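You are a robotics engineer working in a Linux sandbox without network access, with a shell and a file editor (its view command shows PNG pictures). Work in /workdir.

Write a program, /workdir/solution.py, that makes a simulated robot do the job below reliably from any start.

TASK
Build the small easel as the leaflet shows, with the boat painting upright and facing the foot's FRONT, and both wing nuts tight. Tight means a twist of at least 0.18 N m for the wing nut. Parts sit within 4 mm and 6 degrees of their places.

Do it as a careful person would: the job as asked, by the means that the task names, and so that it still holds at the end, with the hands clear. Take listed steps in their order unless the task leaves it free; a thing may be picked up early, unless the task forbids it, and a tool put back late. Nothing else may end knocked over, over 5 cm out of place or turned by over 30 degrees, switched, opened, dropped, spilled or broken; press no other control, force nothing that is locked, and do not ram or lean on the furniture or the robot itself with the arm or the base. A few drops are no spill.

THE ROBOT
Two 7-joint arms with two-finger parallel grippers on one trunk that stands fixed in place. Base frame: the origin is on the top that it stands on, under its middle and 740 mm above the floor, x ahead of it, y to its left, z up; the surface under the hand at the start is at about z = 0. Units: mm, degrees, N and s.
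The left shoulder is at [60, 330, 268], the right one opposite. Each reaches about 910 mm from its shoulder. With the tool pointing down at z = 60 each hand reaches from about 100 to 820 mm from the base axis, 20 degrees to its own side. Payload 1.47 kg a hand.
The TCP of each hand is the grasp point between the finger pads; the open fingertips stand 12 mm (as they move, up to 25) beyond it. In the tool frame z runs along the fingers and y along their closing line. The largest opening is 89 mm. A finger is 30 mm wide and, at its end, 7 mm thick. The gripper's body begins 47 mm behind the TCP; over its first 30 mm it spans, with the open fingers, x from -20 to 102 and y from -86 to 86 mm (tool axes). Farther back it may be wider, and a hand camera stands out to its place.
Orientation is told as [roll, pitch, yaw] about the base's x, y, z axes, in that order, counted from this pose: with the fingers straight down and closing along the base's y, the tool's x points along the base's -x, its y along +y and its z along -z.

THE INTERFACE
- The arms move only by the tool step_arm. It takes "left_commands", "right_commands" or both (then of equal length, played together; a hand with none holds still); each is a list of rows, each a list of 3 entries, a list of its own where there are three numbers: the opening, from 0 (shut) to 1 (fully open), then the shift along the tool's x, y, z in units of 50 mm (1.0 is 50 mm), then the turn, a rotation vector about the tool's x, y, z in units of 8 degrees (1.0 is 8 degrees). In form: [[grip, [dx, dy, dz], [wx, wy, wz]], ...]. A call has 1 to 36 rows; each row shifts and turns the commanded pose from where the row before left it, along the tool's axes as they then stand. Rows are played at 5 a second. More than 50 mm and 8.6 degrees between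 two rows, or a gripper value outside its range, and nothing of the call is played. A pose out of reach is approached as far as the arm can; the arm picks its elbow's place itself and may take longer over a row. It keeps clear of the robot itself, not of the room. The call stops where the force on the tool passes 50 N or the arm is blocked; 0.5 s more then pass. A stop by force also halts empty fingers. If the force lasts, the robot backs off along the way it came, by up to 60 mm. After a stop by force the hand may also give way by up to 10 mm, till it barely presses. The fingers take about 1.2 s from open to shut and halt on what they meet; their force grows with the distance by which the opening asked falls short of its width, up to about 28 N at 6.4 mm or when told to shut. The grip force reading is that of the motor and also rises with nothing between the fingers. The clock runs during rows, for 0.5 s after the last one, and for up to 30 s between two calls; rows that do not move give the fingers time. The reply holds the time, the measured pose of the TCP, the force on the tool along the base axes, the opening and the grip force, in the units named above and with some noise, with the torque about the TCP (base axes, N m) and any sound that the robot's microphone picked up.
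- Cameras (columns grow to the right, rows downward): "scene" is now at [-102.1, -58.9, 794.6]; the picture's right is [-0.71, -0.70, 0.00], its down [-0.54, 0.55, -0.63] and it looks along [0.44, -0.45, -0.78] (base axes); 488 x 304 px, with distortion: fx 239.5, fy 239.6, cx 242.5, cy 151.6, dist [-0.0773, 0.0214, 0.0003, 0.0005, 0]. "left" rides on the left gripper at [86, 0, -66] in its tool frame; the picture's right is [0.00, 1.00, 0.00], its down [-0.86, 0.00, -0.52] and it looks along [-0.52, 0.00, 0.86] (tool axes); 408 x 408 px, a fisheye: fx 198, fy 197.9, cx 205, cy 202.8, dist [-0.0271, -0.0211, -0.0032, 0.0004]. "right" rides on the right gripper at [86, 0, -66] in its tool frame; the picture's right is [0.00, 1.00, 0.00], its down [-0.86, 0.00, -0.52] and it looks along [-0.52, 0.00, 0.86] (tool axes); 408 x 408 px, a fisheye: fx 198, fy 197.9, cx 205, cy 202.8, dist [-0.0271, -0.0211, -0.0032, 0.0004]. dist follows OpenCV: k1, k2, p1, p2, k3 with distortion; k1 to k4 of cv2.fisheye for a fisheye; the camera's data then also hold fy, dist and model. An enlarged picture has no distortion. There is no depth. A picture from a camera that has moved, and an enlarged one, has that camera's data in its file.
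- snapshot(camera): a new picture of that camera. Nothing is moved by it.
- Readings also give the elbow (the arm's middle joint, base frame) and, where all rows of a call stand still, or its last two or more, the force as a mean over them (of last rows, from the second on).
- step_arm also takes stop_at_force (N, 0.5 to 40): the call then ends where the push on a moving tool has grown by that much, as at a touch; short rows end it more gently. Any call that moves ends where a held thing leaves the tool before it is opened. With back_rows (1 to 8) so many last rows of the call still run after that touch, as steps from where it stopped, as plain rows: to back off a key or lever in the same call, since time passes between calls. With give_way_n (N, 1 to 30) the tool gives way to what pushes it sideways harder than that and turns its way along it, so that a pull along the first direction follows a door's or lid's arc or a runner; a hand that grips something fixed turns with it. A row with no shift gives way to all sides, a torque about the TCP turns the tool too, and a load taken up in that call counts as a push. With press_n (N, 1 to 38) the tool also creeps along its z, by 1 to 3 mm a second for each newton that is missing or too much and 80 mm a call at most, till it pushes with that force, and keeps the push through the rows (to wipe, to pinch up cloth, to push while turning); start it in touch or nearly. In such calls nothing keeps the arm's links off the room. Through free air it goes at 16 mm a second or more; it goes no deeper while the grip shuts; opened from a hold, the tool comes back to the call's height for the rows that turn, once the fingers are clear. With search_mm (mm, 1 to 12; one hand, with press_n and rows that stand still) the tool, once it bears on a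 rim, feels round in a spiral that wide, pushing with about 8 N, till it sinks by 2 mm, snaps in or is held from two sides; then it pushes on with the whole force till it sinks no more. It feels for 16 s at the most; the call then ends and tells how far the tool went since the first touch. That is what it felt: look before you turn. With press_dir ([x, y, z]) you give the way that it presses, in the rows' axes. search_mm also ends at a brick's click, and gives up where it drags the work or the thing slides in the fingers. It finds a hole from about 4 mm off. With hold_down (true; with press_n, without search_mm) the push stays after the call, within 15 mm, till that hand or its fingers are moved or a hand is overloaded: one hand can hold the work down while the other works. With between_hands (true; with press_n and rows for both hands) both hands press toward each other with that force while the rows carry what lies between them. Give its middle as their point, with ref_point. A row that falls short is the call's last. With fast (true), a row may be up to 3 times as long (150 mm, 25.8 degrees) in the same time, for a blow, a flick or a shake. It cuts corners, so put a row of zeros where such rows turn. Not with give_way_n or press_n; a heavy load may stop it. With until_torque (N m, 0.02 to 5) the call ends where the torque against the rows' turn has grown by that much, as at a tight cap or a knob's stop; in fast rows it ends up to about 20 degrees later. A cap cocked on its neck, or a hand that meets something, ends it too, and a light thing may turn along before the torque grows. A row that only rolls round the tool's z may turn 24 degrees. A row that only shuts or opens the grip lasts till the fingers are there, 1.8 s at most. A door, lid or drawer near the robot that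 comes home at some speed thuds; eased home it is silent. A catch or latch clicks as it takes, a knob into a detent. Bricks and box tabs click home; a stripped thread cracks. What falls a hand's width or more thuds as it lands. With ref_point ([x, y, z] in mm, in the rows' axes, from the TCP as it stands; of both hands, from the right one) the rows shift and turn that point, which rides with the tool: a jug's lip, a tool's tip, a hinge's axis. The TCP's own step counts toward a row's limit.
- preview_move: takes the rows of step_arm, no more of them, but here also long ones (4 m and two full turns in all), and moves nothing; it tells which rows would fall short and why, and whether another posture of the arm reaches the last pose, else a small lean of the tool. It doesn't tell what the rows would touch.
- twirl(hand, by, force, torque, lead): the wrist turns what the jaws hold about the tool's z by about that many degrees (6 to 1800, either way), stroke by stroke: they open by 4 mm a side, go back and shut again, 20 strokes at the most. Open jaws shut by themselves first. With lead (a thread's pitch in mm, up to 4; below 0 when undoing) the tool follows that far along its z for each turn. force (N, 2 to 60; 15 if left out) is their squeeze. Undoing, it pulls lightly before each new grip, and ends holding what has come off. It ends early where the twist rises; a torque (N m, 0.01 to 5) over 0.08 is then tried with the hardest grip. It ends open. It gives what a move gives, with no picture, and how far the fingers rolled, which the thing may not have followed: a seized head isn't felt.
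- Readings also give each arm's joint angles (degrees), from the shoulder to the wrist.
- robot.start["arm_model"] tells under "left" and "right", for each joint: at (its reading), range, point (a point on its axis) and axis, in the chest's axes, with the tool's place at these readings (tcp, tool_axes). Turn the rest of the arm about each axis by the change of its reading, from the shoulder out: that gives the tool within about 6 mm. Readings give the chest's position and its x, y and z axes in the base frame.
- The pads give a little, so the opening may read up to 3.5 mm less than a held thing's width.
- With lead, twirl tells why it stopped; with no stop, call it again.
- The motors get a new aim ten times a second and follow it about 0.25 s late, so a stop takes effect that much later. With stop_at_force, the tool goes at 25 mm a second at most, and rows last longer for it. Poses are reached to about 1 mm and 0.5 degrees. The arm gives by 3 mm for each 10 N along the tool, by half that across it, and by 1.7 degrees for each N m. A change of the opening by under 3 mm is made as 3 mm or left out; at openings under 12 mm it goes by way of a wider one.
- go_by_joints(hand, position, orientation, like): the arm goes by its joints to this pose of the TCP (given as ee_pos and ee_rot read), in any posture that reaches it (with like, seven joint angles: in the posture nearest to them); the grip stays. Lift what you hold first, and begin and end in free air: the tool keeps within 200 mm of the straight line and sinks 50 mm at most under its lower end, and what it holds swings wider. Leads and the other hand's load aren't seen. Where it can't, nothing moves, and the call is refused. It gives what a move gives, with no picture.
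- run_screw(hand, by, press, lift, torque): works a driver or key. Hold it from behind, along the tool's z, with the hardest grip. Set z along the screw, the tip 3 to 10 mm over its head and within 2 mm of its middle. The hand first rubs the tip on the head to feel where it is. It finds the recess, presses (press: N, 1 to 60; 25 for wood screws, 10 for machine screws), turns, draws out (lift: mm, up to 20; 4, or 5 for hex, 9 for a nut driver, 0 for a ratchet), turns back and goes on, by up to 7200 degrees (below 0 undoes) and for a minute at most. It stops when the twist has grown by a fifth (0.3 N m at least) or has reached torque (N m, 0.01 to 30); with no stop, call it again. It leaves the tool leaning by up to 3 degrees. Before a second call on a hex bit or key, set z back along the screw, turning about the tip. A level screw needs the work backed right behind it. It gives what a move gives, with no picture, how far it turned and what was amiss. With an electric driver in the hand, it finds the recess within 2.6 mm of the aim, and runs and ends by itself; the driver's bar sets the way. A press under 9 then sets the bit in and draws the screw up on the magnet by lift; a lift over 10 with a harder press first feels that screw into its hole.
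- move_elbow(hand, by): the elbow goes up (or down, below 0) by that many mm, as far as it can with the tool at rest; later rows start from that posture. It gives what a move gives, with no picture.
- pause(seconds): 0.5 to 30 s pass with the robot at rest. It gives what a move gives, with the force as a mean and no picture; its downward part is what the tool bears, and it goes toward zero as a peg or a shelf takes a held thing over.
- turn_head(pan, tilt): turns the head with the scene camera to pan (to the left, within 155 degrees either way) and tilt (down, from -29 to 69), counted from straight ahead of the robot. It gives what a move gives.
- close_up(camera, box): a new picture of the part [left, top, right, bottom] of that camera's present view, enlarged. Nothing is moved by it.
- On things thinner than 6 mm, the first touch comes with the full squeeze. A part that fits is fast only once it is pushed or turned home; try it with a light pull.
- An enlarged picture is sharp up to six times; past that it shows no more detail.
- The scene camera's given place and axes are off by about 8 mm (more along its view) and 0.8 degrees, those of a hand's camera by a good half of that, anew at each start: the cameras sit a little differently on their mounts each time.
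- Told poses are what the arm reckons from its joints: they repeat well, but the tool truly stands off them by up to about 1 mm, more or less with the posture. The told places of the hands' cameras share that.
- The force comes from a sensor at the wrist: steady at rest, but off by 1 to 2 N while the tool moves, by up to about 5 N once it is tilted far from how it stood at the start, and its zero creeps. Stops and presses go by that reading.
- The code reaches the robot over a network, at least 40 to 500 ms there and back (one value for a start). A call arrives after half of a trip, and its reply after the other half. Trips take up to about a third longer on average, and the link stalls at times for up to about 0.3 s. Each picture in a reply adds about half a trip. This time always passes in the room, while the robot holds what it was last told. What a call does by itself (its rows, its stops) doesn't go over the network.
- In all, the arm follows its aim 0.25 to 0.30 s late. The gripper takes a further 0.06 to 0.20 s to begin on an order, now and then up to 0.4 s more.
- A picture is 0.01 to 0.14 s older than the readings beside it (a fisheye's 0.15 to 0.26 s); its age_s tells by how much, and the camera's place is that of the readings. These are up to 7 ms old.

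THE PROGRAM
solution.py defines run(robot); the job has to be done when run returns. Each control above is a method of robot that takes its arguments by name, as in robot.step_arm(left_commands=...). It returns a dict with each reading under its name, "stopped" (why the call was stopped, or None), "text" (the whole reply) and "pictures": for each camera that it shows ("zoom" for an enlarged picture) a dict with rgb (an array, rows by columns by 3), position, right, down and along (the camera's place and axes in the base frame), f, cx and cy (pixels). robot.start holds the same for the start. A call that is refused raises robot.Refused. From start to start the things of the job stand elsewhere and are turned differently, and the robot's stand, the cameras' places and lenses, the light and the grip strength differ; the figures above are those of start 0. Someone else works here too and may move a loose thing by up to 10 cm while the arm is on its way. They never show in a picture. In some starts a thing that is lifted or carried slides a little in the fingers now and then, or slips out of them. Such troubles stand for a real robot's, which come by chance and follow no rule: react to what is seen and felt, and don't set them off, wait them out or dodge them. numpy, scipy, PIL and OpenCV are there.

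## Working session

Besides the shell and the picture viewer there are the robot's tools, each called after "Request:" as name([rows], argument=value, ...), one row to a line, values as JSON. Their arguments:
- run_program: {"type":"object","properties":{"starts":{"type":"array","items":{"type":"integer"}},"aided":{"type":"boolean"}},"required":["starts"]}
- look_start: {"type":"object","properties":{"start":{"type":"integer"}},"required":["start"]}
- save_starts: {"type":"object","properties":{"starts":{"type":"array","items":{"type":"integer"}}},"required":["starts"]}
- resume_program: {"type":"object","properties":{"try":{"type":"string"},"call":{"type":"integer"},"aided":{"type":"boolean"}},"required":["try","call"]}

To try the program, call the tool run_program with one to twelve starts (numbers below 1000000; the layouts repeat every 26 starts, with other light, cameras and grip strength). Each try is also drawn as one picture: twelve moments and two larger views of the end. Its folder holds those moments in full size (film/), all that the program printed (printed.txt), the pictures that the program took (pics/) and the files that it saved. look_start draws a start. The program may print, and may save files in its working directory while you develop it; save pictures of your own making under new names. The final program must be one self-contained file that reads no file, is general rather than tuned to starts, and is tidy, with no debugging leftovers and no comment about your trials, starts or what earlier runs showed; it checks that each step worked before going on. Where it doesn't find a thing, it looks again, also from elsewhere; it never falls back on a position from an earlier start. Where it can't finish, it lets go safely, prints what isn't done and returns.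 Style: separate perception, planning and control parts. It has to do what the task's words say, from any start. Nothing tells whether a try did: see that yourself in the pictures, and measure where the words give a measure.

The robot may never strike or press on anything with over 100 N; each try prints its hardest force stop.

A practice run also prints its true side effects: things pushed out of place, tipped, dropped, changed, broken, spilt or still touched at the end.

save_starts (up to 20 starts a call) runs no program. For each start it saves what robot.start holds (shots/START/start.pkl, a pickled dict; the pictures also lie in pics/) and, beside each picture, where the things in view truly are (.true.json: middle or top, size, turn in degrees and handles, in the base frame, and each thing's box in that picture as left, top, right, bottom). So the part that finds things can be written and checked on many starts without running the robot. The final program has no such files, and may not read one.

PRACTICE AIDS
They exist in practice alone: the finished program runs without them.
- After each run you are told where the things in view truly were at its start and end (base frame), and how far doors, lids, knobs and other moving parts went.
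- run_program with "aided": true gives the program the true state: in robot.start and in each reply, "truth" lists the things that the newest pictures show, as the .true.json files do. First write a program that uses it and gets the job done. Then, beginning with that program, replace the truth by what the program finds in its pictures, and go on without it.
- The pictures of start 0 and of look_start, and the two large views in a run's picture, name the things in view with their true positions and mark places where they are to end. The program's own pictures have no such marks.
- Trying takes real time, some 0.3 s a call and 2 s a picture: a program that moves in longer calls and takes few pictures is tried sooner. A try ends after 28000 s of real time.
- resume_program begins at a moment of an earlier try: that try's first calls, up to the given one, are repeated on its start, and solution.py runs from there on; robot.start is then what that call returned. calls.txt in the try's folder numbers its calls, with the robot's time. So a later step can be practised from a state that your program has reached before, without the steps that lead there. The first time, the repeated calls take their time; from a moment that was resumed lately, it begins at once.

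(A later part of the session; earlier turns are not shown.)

```bash
cd /workdir/dev; sed -n 305,342p src/g_planning.py; cat src/j_job.py
```

```text
        opened = hand_boxes(min(width + 8, WIDEST))
        if self.tool_room(tool, opened, obstacles)[0] < 0.3:
            return None
        for_good = min(apart(self.scene.foot.pose @ place, target)[0] for place in kind.places) < 5
        if not for_good:
            way = line(raised(tool, HOVER), tool)
        else:
            above = raised(tool, kind.travel)
            way = np.vstack([line(kind.waiting(target) @ inverse(target) @ tool, above), line(above, tool)])
        room = self.tool_room(way, hand_boxes(width), obstacles[1:]).min()
        posture, strain = self.posture_for(way, obstacles) if room > 0.3 else (None, 0)
        bulk = hand_boxes(width) + kind.shape.boxes.at(inverse(tool) @ target)
        if (posture is None or self.escape(tool, opened, obstacles + kind.shape.boxes.at(target)) is None
                or self.escape(way[0], bulk, obstacles, posture) is None):
            return None
        if kind is NUT and for_good:
            strain += abs(self.chain.roll(posture) + 90) / 15
        return posture, strain + max(0, 4 - room) / 4

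    def wariness(self, tool):
        """A cost for tool poses that have led to trouble before."""
        return sum(cost for T, cost in self.shunned if max(apart(tool, T)) < 6)

    def headroom(self, thing):
        """How far the thing can be lifted straight up."""
        rises = np.arange(0, LIFT + 10, 5)
        room = thing.kind.shape.boxes.at([raised(thing.pose, rise) for rise in rises]).gaps(self.things([thing])[1:])
        room = room.reshape(len(rises), -1).min(1)
        blocked = room < min(room[0], 0) - 1
        return rises[blocked.argmax()] - 10 if blocked.any() else LIFT

    def picks(self, thing, grasps, obstacles):
        """The grasps by which the thing can be taken, the better ones first, each with what `picking` tells."""
        for grasp in sorted(grasps, key=lambda grasp: grasp.cost):
            tool = thing.pose @ grasp.tool
            pick = self._once(self.picking, tool, obstacles, grasp.width)
            if pick:
                yield grasp, pick[0], pick[1], pick[2] + self.wariness(tool)


# ======================================================================================
# The job: the leaflet's steps
# ======================================================================================

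PATIENCE = 10    # setbacks in a row, with no step gained, after which the job is given up
LAST_ROLL = 85
TIGHT = 0.3
ASIDE = {RAIL: (60, 40, 25), UPRIGHT: (40, 25), LEDGE: (85, 60, 40), PAINTING: (40, 25), CLAMP: (85, 60, 40),
         HEAD_RAIL: (75, 55, 35), NUT: (40, 25), CUP: (40, 25, 15)}
SOCKET_SHAPES = {UPRIGHT: make_upright().shape.drop_edges(lambda x, y, z: z < 160)}


class Builder(Scout):
    """Puts the easel together, part by part."""

    def __init__(self, robot):
        super().__init__(robot)
        self.tight = []

    def sockets(self, kind, place):
        """The built things that a part goes onto, each with the point of it that the part meets first."""
        if kind in (RAIL, UPRIGHT):
            points = along_x((-SPAN, SPAN), 55, 28) if kind is RAIL else [place[:3, 3] + 22 * Z]
            return [(self.scene.foot, np.array(points))]
        if kind in (PAINTING, CUP):
            ledge, = self.scene.built(LEDGE)
            points = along_x((-SPAN, SPAN), -3, 12) if kind is PAINTING else [(place[0, 3], -3, 12)]
            return [(ledge, np.array(points))]
        return [(upright, np.array([(0, 0, 222)])) for upright in self.scene.built(UPRIGHT)
                if kind is not NUT or upright.place[0, 3] == place[0, 3]]

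    def aim(self, place, target):
        """Look at the sockets from both sides, the part in hand, and tell the pose that the part is to take."""
        arm, kind = self.arm, self.held.kind
        sockets = self.sockets(kind, place)
        turned = pose(axes=(inverse(self.scene.foot.pose) @ target)[:3, :3])
        entry = kind.waiting(target) @ self.hold.tool
        obstacles = self.planner.obstacles([self.held])
        spots = [apply(host.pose, point) + box_corners(box(-20, 20, -20, 20, -20, 14))
                 for host, points in sockets for point in points]
        views = []
        for side in (1, -1):
            for offset, rise in itertools.product(ASIDE[kind], (10, -8)):
                aside = raised(entry, rise) @ shift(y=side * offset)
                if self.planner.is_open(line(arm.tool, aside), arm.posture, self.bulk, obstacles):
                    self.glide(aside)
                    views += self.pictures(*spots, wide=False)
                    break
        self.glide(entry)
        views = views or self.pictures(*spots, wide=False)
        seen = []
        for host, points in sockets:
            pivot = pose(apply(host.pose, points).mean(0))
            shape = SOCKET_SHAPES.get(host.kind, host.kind.shape)
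            others = self.scene.around(host, self.held)
            fit = fit_shape(shape, host.pose, views, [2.5, 2.5, 1, 0.3, 0.3, 0.8], pivot, others)
            note('socket', host, fit, views, pivot, shape)  # DEV
            if fit.support < 0.4:
                raise Setback(f'the {host.kind.name} is not where it was')
            seen += list(apply(fit.pose, points))
            self.scene.move(host, host.kind.level(fit.pose))
        meant = np.vstack([apply(np.eye(4) if host.place is None else host.place, points) for host, points in sockets])
        if len(seen) == 2:
            yaw = bearing(seen[1] - seen[0]) - bearing(meant[1] - meant[0])
        else:
            yaw = bearing((sockets[0][0] if kind is not NUT else self.scene.foot).pose[:3, 0])
        frame = pose(np.mean(seen, 0)) @ turn(Z, yaw) @ pose(-meant.mean(0))
        return frame @ place @ turned

    def prepare(self):
        """Move whatever lies awkwardly for the steps to come."""
        for _ in range(8):
            transfer = self.planner.preparation()
            if transfer is None:
                break
            with self.wary_of(transfer):
                self.move(transfer)

    @contextlib.contextmanager
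    def wary_of(self, transfer):
        """If the transfer fails, make the planner a little shy of its grasp."""
        ends = [T @ transfer.grasp.tool for T in (transfer.thing.pose, transfer.target)]
        try:
            yield
        except Setback:
            self.planner.shunned += [(tool, 0.45) for tool in ends]
            raise

    def build_in(self, kind):
        if not self.scene.loose(kind):
            raise Setback(f'no loose {kind.name} is in sight')
        transfer = self.planner.next_fitting(kind)
        if transfer is None or transfer.cost > Planner.AWKWARD:
            self.prepare()
            transfer = self.planner.next_fitting(kind)
        if transfer is None:
            raise Setback(f'the arm has no way to fit the {kind.name}')
        thing, place = transfer.thing, nearest_place(self.scene, kind, transfer.target)
        note('plan', kind.name, transfer.grasp.cost, transfer.cost, transfer.opening, transfer.hover.round(), transfer.entry.round())  # DEV
        with self.wary_of(transfer):
            self.take(transfer)
            self.travel(transfer.entry)
            target = self.aim(place, transfer.target)
            self.measure_hold()
            idle_torque = self.arm.torque[2]
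            target = self.lower(target)
        if kind is NUT:
            centre = apply(self.arm.aim, inverse(self.hold.tool)[:3, 3] * [1, 0, 1])
            target = pose((*centre[:2], target[2, 3])) @ turn(Z, bearing(thing.pose[:3, 0]))
        thing.pose, thing.place, thing.doubt = target, place, 0.5
        self.held = None
        if kind is NUT:
            self.fasten(thing, idle_torque)
        self.release(42 if kind is NUT else 8)
        self.confirm(thing)

    def sink(self, T, beyond):
        """Lower the held part to so far beyond this pose, or till it touches; tells how far above the pose it is."""
        tool = T @ self.hold.tool
        self.arm.glide(raised(tool, -beyond), step=5, stop_at_force=6)
        self.arm.rest()
        self.check_hold()
        return self.arm.tool[2, 3] - tool[2, 3]

    def tip_in(self, seat):
        """Start the back rail in its close slots edge first, if there is room to tip it.

        Tells where its seat is then, and how far above that the rail hangs.
        """
        arm, foot = self.arm, self.scene.foot
        obstacles = self.planner.obstacles([self.held, foot])
        sides = [side for side in (1, -1)
                 if self.planner.is_open(tipping(seat, side) @ self.hold.tool, arm.posture, self.bulk, obstacles)]
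        for side, along in itertools.product(sides[:1], (0, 0.6, -0.6, 1.2, -1.2, 1.8, -1.8)):
            over, dipped, *righting = tipping(seat @ shift(x=along), side)
            arm.hold_at(over @ self.hold.tool)
            short = self.sink(dipped, 0)
            note('dip', side, along, short)  # DEV
            if short < 1.5:
                arm.follow(np.array(righting) @ self.hold.tool, stop_at_force=8)
                pushed = pose((*righting[-1][:2, 3], seat[2, 3]), seat[:3, :3])
                self.scene.move(foot, pushed @ inverse(seat) @ foot.pose)
                return pushed, righting[-1][2, 3] - seat[2, 3]
            self.glide(over @ self.hold.tool)
            self.measure_hold()
        return seat, RAIL.travel + 4

    def lower(self, target):
        """Lower the held part onto its seat and tell its pose; where it lands on a rim, feel round in a spiral."""
        arm, kind = self.arm, self.held.kind
        across = unit(arm.tool[:3, 1] * [1, 1, 0])
        self.way_out = [raised(target, kind.travel + 22) @ self.hold.tool, kind.waiting(target) @ self.hold.tool]
        self.glide(self.way_out[0])
        target, height = self.tip_in(target) if kind is RAIL else (target, kind.travel + 4)
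        for k in range(12):
            ahead, aside = np.sqrt(k) * np.array([np.cos(2.4 * k), np.sin(2.4 * k)]) * kind.play
            tried = pose(ahead * np.cross(across, Z) + aside * across) @ target @ turn(Z, 0.3 * ((k + 1) % 3 - 1))
            arm.hold_at(raised(tried, height) @ self.hold.tool)
            left = self.sink(tried, 4)
            note('down', pose_twist(inverse(target) @ self.held.pose), arm.force, arm.torque)  # DEV
            if left < min(4, kind.travel / 2):
                self.glide(raised(arm.aim, arm.tool[2, 3] - arm.aim[2, 3]))
                self.measure_hold()
                return target
            self.glide(raised(arm.aim, 4))
            if kind is UPRIGHT and abs(left - kind.travel) < 5:
                # The touch tells how far down the tenon reaches, so that the picture can tell how it has swung.
                self.hold, left = replace(self.hold, tool=raised(self.hold.tool, left - kind.travel)), kind.travel
                self.measure_hold(SWINGS)
            else:
                self.measure_hold()
            height = left + 4
        raise Setback(f'the {kind.name} does not go down into its place')

    def fasten(self, nut, idle_torque):
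        """Run the gripped nut down its stud, half a turn at a time, and tighten it."""
        for _ in range(24):
            if self.arm.roll > LAST_ROLL - 10:
                self.grip_anew(nut)
            if self.turn_on(nut) and self.tighten(nut, idle_torque):
                self.tight.append(nut)
                return
        raise Setback('a wing nut does not come tight')

    def screw(self, nut, angle):
        """Reckon where a nut is after it was turned clockwise by the angle."""
        lowest = (self.scene.foot.pose @ nut.place)[2, 3] - THREAD
        nut.pose = raised(nut.pose @ turn(Z, -angle), max(-PITCH * angle / 360, lowest - nut.pose[2, 3]))

    def turn_on(self, nut):
        """Turn the gripped nut as far as the wrist goes; tells whether it came to bear before that."""
        arm = self.arm
        axis, roll = pose(nut.pose[:3, 3]), arm.roll
        angles = np.linspace(0, LAST_ROLL - roll, int((LAST_ROLL - roll) / 8) + 2)[1:]
        tools = [axis @ turn(Z, -angle) @ inverse(axis) @ arm.aim for angle in angles]
        stopped = arm.follow(tools, press_n=3, until_torque=0.07)
        self.screw(nut, arm.roll - roll)
        note('stroke', arm.tool[2, 3] - (nut.pose @ NUT.grasps[0].tool)[2, 3], arm.force, arm.torque, arm.roll, bool(stopped))  # DEV
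        return bool(stopped)

    def grip_anew(self, nut):
        """Let go of the nut, turn back by half a turn and grip its wings again; higher up if the hub is caught."""
        arm = self.arm
        arm.jaws(46)
        upright = pose(nut.pose[:3, 3] + (NUT.grasps[0].tool[2, 3] + 0.8) * Z, TOOL_DOWN)
        tool = upright @ turn(Z, bearing(-X) - bearing(arm.aim[:3, 0]))
        arm.aim = raised(arm.aim, arm.tool[2, 3] - arm.aim[2, 3])
        if arm.follow([tool @ turn(Z, -angle) for angle in range(0, 181, 20)]):
            raise Setback('the fingers met something beside the wing nut')
        for _ in range(3):
            arm.jaws(0)
            if abs(arm.opening - NUT.grasps[0].width) < 2.5:
                return
            note('hub', arm.opening)  # DEV
            arm.jaws(46)
            nut.pose = raised(nut.pose, 2)
            self.glide(raised(arm.aim, 2))
        raise Setback('the wings of the nut are not between the fingers')

    def tighten(self, nut, idle_torque):
        """Turn the nut on in small steps, pressing down so that the easel stays put; tells whether it came tight."""
        arm = self.arm
        arm.aim, roll, twist = arm.tool, arm.roll, 0
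        arm.play([arm.row()] * 6, press_n=10)
        while twist < TIGHT and arm.roll < roll + 60 and not arm.follow([arm.aim @ turn(Z, 2.5)]):
            arm.rest()
            twist = arm.torque[2] - idle_torque
            note('tighten', arm.force, arm.torque, arm.roll, arm.opening)  # DEV
        self.screw(nut, arm.roll - roll)
        arm.aim = raised(arm.aim, arm.tool[2, 3] - arm.aim[2, 3] - 0.3 * arm.force[2])
        self.glide(raised(arm.aim, 3))
        return twist >= TIGHT

    def refasten(self, nut):
        """Take hold again of a nut that was left slack on its stud, and fasten it."""
        transfer = self.planner.regripping(nut)
        if transfer is None:
            raise Setback('the arm has no way to a slack wing nut')
        self.reach_round(transfer)
        idle_torque = self.arm.torque[2]
        self.arm.jaws(0)
        nut.pose, nut.doubt = pose((*self.arm.aim[:2, 3], nut.pose[2, 3])) @ turn(Z, bearing(self.arm.aim[:3, 0])), 0.5
        self.fasten(nut, idle_torque)
        self.release(42)

    def confirm(self, part):
        """See that a part which was just let go has stayed in its place; if in doubt, look from all round."""
        placed = part.pose
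        seen = self.sight(part, self.arm.tool[:3, 3])
        distance, part.pose = apart(placed, part.pose)[0], placed
        note('confirm', seen, distance)  # DEV
        if not seen or distance > 3:
            self.inspect_easel()

    def inspect_easel(self):
        """Look at the easel from all round, and count as built just those parts that are seen in their places."""
        scene, foot = self.scene, self.scene.foot
        due = [Thing(kind, foot.pose @ place, 0.5, place) for kind in scene.steps_left()[:1] if kind in scene.missing()
               for place in scene.free_places(kind)]
        built = scene.with_riders(foot)
        self.arm.jaws(WIDEST)
        sides = bearing(foot.pose[:3, 1]) + np.array([45, 135, 225, 315])
        views = self.look_round(np.vstack([part.corners for part in built + due]), 380, sides)
        keep('inspect', views)  # DEV
        fit = measure(foot, views, scene, 4)
        if fit.support < 0.5:
            raise Setback('the easel is not where it was')
        scene.move(foot, FOOT.level(fit.pose))
        astray = []
        for part in [part for part in built if part is not foot] + due:
            seen = seen_in_place(part, views, scene, 0.65 if part in due else 0.35)
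            if seen is not None:
                part.pose = foot.pose @ part.place if part.kind is UPRIGHT else seen
                scene += [part] * (part in due)
            elif part in built:
                scene.remove(part)
                astray.append(part.kind.name)
        self.tight = [nut for nut in self.tight if nut.pose[2, 3] < (foot.pose @ nut.place)[2, 3] - THREAD / 2]
        if astray:
            raise Setback('out of place: ' + ', '.join(astray))

    def slack_nuts(self):
        return [nut for nut in self.scene.built(NUT) if nut not in self.tight]

    def work(self):
        """Do what is left of the job, from whatever state a setback has left."""
        self.free_hands()
        self.survey()
        if len(self.scene.with_riders(self.scene.foot)) > 1 or self.scene.missing():
            self.inspect_easel()
        for nut in self.slack_nuts():
            self.refasten(nut)
        self.prepare()
        for kind in self.scene.steps_left():
            self.build_in(kind)
        self.inspect_easel()
        if self.undone():
            raise Setback('the last look shows work left to do')

    def undone(self):
        return ([f'the {kind.name} is not fitted' for kind in self.scene.steps_left()]
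                + ['a wing nut is not tight' for _ in self.slack_nuts()])


def run(robot):
    robot = Spy(robot)  # DEV
    builder = Builder(robot)
    _B[0] = builder  # DEV
    patience, fewest = PATIENCE, len(LEAFLET_STEPS)
    while patience:
        try:
            builder.work()
            break
        except Exception as trouble:    # whatever it was, the next attempt starts from free hands and a fresh look
            out('CRASH', __import__('traceback').format_exc()) if not isinstance(trouble, Setback) else None  # DEV
            print(f'Setback: {trouble}.')
            note('SETBACK', trouble, builder.arm.readings['stopped'], builder.arm.tool[:3, 3], builder.arm.opening)  # DEV
        left = len(builder.undone())
        patience, fewest = (PATIENCE, left) if left < fewest else (patience - 1, fewest)
    else:
        with contextlib.suppress(Setback, robot.Refused):
            builder.free_hands()
    undone = builder.undone()
    print('Not done: ' + '; '.join(undone) + '.' if undone else 'The easel is built, and both wing nuts are tight.')
```

```bash
cd /workdir/dev; cat src/i_worker.py; cat build.py
```

```text
# ======================================================================================
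# Control, part 2: getting about, looking, taking and putting down
# ======================================================================================

# How far a thing may have moved in the fingers, and how much better a picture must bear that out to be believed.
SLIDES = [([0.6, 0.5, 0.6, 0.3, 0.4, 0.3], 0), ([0.7, 0.6, 5, 0.4, 4, 0.3], 0.04), ([6, 0.7, 6, 0.5, 6, 0.5], 0.1)]
SWINGS = [([0.5, 0.5, 0.3, 0.3, 2.5, 0.3], 0)]


class Worker:
    """The working arm, with what it knows of the things on the table."""

    def __init__(self, robot):
        self.arm, self.idle = Arm(robot, 'right'), Arm(robot, 'left')
        self.scene = Scene()
        self.planner = Planner(self.arm.chain, trunk_boxes(self.arm.chain, self.idle.chain), self.scene)
        self.held = self.hold = None
        self.way_out, self.way_back = [], None
        self.parked = False

    @property
    def bulk(self):
        hand = hand_boxes(round(self.arm.opening))
        return hand + self.held.kind.shape.boxes.at(inverse(self.hold.tool)) if self.held else hand

    # ---- getting about

    def travel(self, posture):
        arm = self.arm
        way = self.planner.way(arm.posture, posture, self.bulk, self.planner.obstacles([self.held]), bool(self.held))
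        if way is None:
            raise Setback('there is no free way for the arm')
        departure, postures, arrival = way
        self.glide(departure)
        for posture in postures:
            arm.swing(posture)
            self.check_hold()
        self.glide(arrival)

    def glide(self, goal, **options):
        distance, angle = apart(self.arm.aim, goal)
        stopped = self.arm.glide(goal, **options) if distance > 1.5 or angle > 1 else None
        self.check_hold()
        if stopped:
            raise Setback(f'the hand was stopped: {stopped}')

    def visit(self, target, distance, slants, **choice):
        """Go where the camera sees the target; tells whether there is such a place."""
        postures = self.planner.stations(target, distance, slants, self.bulk, **choice)
        if not len(postures):
            return False
        effort = self.planner.strain(postures) + np.abs(postures - self.arm.posture).max(1) / 40
        self.travel(postures[effort.argmin()])
        return True

    # ---- looking

    def pictures(self, *spots, wide=True):
        """A wide picture, and a close-up of each set of points."""
        views = [self.arm.snapshot()] if wide else []
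        views += [self.arm.close_up(points) for points in spots]
        for view in views if self.held else ():
            view.blockers.append((self.held.kind.shape, self.arm.tool @ inverse(self.hold.tool)))
        return views

    def sight(self, thing, around, wide=True):
        """Measure a thing from where the hand is; tells whether it is about where it was thought to be."""
        points = apply(thing.pose, thing.kind.shape.edges[:, :3])
        away = np.linalg.norm(points - around, axis=1)
        views = self.pictures(points[away < max(100, away.min() + 40)], wide=wide)
        fit = locate(thing, views, self.scene, 2 + 1.5 * thing.doubt)
        note('sight', thing, fit, views)  # DEV
        if fit.support < 0.5:
            return False
        self.scene.move(thing, fit.pose)
        thing.doubt = min(thing.doubt, 1.0)
        return True

    def measure_hold(self, ways=SLIDES):
        """Measure how the held thing sits between the fingers, and whether it has slid in one of these ways."""
        shape = self.held.kind.shape
        self.arm.rest()
        tool = self.arm.tool
        points = apply(inverse(self.hold.tool), shape.edges[:, :3])
        view = self.arm.close_up(apply(tool, points[points[:, 0] > min(10, points[:, 0].max() - 30)]), margin=20)
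        guess, pivot = tool @ inverse(self.hold.tool), tool @ shift(z=fingertip_depth(self.hold.width) - 6)
        pivot = pivot @ turn(Y, np.degrees(np.arctan2(-tool[2, 0], -tool[2, 2])))
        fits = [fit_shape(shape, guess, [view], spread, pivot) for spread, _ in ways]
        print('   ', [(round(float(f.support), 2), round(float(f.merit), 3), pose_twist(inverse(pivot) @ f.pose @ inverse(guess) @ pivot)[::2].round(1).tolist()) for f in fits])  # DEV
        fit = fits[np.argmax([fit.merit - margin for fit, (_, margin) in zip(fits, ways)])]
        self.held.pose = guess  # DEV
        note('hold' if fit is fits[0] else 'SLID', self.held, fit, [view], pivot)  # DEV
        if fit.support < 0.45:
            raise Setback(f'the {self.held.kind.name} does not sit in the fingers as it should')
        self.held.pose, self.hold = fit.pose, replace(self.hold, tool=inverse(fit.pose) @ tool)

    # ---- taking and putting down

    @property
    def holding(self):
        return self.held is not None and -min(6, self.hold.width / 2) < self.arm.opening - self.hold.width < 2.5

    def check_hold(self):
        if self.held:
            self.held.pose = self.arm.tool @ inverse(self.hold.tool)
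            if not self.holding:
                raise Setback(f'the {self.held.kind.name} is not between the fingers')

    def reach_round(self, transfer):
        """Take a last look at the thing, and lower the open fingers round it."""
        arm, thing, grasp = self.arm, transfer.thing, transfer.grasp
        planned = thing.pose @ grasp.tool
        self.travel(transfer.hover)
        arm.jaws(transfer.opening + 10)
        if not self.sight(thing, planned[:3, 3]):
            raise Setback(f'the {thing.kind.name} is not where it was')
        tool = thing.kind.level(thing.pose) @ grasp.tool
        if max(apart(tool, planned)) > 10:
            raise Setback(f'the {thing.kind.name} has moved')
        arm.jaws(transfer.opening)
        arm.hold_at(raised(tool, 30))
        if arm.glide(tool, stop_at_force=6):
            note('touch', arm.tool[2, 3] - tool[2, 3], arm.force)  # DEV
            if arm.tool[2, 3] > tool[2, 3] + 2.5:
                self.planner.shunned += [(tool @ twin, 3) for twin in HALF_TURN]
                raise Setback(f'the fingers met something over the {thing.kind.name}')
        if not self.sight(thing, tool[:3, 3], wide=False) or apart(thing.pose @ grasp.tool, tool)[0] > 12:
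            raise Setback(f'the {thing.kind.name} has moved between the fingers')

    def close_on(self, thing, grasp):
        arm = self.arm
        arm.jaws(0)
        arm.rest()
        grip = inverse(thing.pose) @ arm.tool
        centred = grip @ shift(y=(inverse(grip) @ grasp.tool)[1, 3])
        self.held, self.hold = thing, replace(grasp, tool=pose(centred[:3, 3], grasp.tool[:3, :3]))
        note('closed', arm.opening, arm.force, pose_twist(inverse(grasp.tool) @ grip))  # DEV
        self.check_hold()

    def take(self, transfer):
        thing = transfer.thing
        self.reach_round(transfer)
        headroom = self.planner.headroom(thing)
        if headroom == LIFT and (thing.kind is PAINTING or thing.kind.lowest(thing.pose) < 2):
            self.way_back = transfer.hover, thing.pose
        self.close_on(thing, transfer.grasp)
        self.glide(raised(self.arm.aim, headroom), step=12)
        drop_test(self, transfer)  # DEV

    def withdraw(self):
        clear = self.planner.escape(self.arm.aim, self.bulk, self.planner.obstacles([self.held]), self.arm.posture)
        self.glide(self.arm.aim @ shift(z=-40) if clear is None else clear, stop_at_force=4)

    def release(self, spare=8):
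        """Open the fingers if they are shut, and draw the hand back."""
        if not self.arm.grip:
            self.arm.jaws(self.arm.opening + spare)
        self.held = self.hold = None
        self.way_out, self.way_back = [], None
        self.withdraw()

    def put_down(self, target):
        arm, thing = self.arm, self.held
        tool = letting_go(thing.kind, self.hold, target)
        arm.hold_at(raised(tool, 30))
        arm.glide(raised(tool, -4), step=4, stop_at_force=4)
        arm.rest()
        self.check_hold()
        note('put', pose_twist(inverse(target) @ thing.pose), arm.force)  # DEV
        if arm.tool[2, 3] > tool[2, 3] + 6:
            raise Setback(f'something lies where the {thing.kind.name} was to go')
        thing.pose, thing.doubt = target, 1.0
        self.release()
        thing.doubt = 4.0
        if not self.sight(thing, self.arm.tool[:3, 3]):
            raise Setback(f'the {thing.kind.name} does not lie as it was meant to')

    def pull(self, transfer):
        arm, thing, grasp = self.arm, transfer.thing, transfer.grasp
        self.reach_round(transfer)
        if grasp.closes:
            arm.jaws(0)
        arm.glide(transfer.target @ grasp.tool, step=6, stop_at_force=20)
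        arm.rest()
        note('pulled', arm.force, arm.opening)  # DEV
        slack = pose(unit(grasp.tool[:3, 2] * [1, 1, 0]) * (0 if grasp.closes else 5))
        self.scene.move(thing, thing.kind.level(arm.aim @ inverse(grasp.tool) @ slack))
        arm.jaws(transfer.opening)
        self.glide(raised(thing.pose @ slack @ inverse(thing.pose) @ arm.aim, HOVER))
        thing.doubt = 8.0
        if not self.sight(thing, arm.tool[:3, 3]):
            raise Setback(f'the {thing.kind.name} did not come along')

    def roll_over(self, target):
        """Give the held part to the left hand in this pose, which rolls it the right way up, and take it back."""
        arm, left, thing = self.arm, self.idle, self.held
        end = min(thing.kind.ends, key=lambda end: apart(target @ end.tool, CLUTCHES[0])[0])
        arm.hold_at(target @ self.hold.tool)
        self.parked = False
        left.swing(left.chain.postures(target @ end.tool @ shift(z=-80))[0][0, 0])
        left.jaws(end.width + 22)
        if left.glide(target @ end.tool, stop_at_force=6):
            raise Setback(f'the left hand met the {thing.kind.name}')
        left.jaws(0)
        if abs(left.opening - end.width) > 4:
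            raise Setback(f'the left hand has no hold of the {thing.kind.name}')
        arm.jaws(arm.opening + 22)
        self.held = self.hold = self.way_back = None
        self.glide(raised(arm.aim, 80), stop_at_force=6)
        clutch = max(CLUTCHES, key=lambda clutch: (clutch @ inverse(end.tool))[2, :3] @ thing.kind.rests[0][2, :3])
        left.swing(left.chain.postures(clutch)[0][0, 0])
        thing.pose = clutch @ inverse(end.tool)
        grasp = self.planner.taking_back(thing, arm.aim)
        if grasp is None:
            raise Setback(f'the {thing.kind.name} cannot be taken back from the left hand')
        arm.jaws(grasp.width + 22)
        self.glide(raised(thing.pose @ grasp.tool, HOVER))
        self.glide(thing.pose @ grasp.tool, stop_at_force=6)
        self.close_on(thing, grasp)
        self.park()
        self.lay_down()

    def park(self):
        """Bring the left arm out of the way; what it alone holds is first lowered to the table."""
        left = self.idle
        if not left.grip and left.opening > 8 and not self.holding:
            left.glide(raised(left.aim, -left.aim[2, 3]), stop_at_force=4)
        left.jaws(WIDEST)
        if left.glide(left.tool @ shift(z=-70), stop_at_force=15):
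            raise Setback('the left hand met something as it drew back')
        left.swing(PARKED)
        self.parked = True

    def move(self, transfer):
        """Bring a thing to another place on the table."""
        note('move', transfer.thing.kind.name, transfer.entry is None, transfer.cost, transfer.hover.round())  # DEV
        if transfer.entry is None:
            self.pull(transfer)
            return
        self.take(transfer)
        self.travel(transfer.entry)
        self.measure_hold()
        if transfer.thing.kind.lowest(transfer.target) > HOVER:
            self.roll_over(transfer.target)
        else:
            self.put_down(transfer.target)

    def lay_down(self):
        """Lay the held thing back where it was taken, or else on a free spot."""
        way, self.way_back = self.way_back or self.planner.laying_down(self.held, self.hold), None
        if way:
            self.travel(way[0])
            self.put_down(way[1])

    def free_hands(self):
        """Park the left arm. Lay down what the right hand still holds, or else just open it and draw it back."""
        self.arm.rest()
        self.arm.aim = self.arm.tool
        if not self.parked:
            self.park()
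        way_out, self.way_out = self.way_out, []
        for tool in way_out if self.holding else ():
            self.glide(tool, stop_at_force=15)
        if self.holding:
            with contextlib.suppress(Setback):
                self.lay_down()
        if self.held:
            if self.arm.opening > 2:
                self.arm.glide(raised(self.arm.aim, -self.arm.aim[2, 3]), stop_at_force=4)
            self.scene.remove(self.held)
        self.release()
import sys,glob,re
# build.py [extra files...]: dev build;  build.py final: without DEV lines
final=sys.argv[1:]==['final']
s=''.join(open(f).read() for f in sorted(glob.glob('/workdir/dev/src/*.py')))
if final: s=''.join(l for l in s.splitlines(True) if not l.rstrip().endswith('# DEV'))
else:
    s+=open('/workdir/dev/aid.py').read()
    if '@' in sys.argv:
        import pickle,base64
        i=sys.argv.index('@'); run,call=sys.argv[i+1],int(sys.argv[i+2]); del sys.argv[i:]
        f=open(glob.glob(f'/workdir/runs/{run}*/ck.pkl')[0],'rb'); best=None
        while f.peek(1):
            c,d=pickle.load(f)
            if c<=call: best=(c,d)
        print('checkpoint',best[0]); s+='RESUME=%r\n'%base64.b64encode(pickle.dumps((call,best[1]))).decode()
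    for f in sys.argv[1:]: s+='\n'+open('/workdir/dev/'+f).read()
open('/workdir/solution.py','w').write(s); compile(s,'s','exec'); print(len(s.splitlines()),'lines')
```

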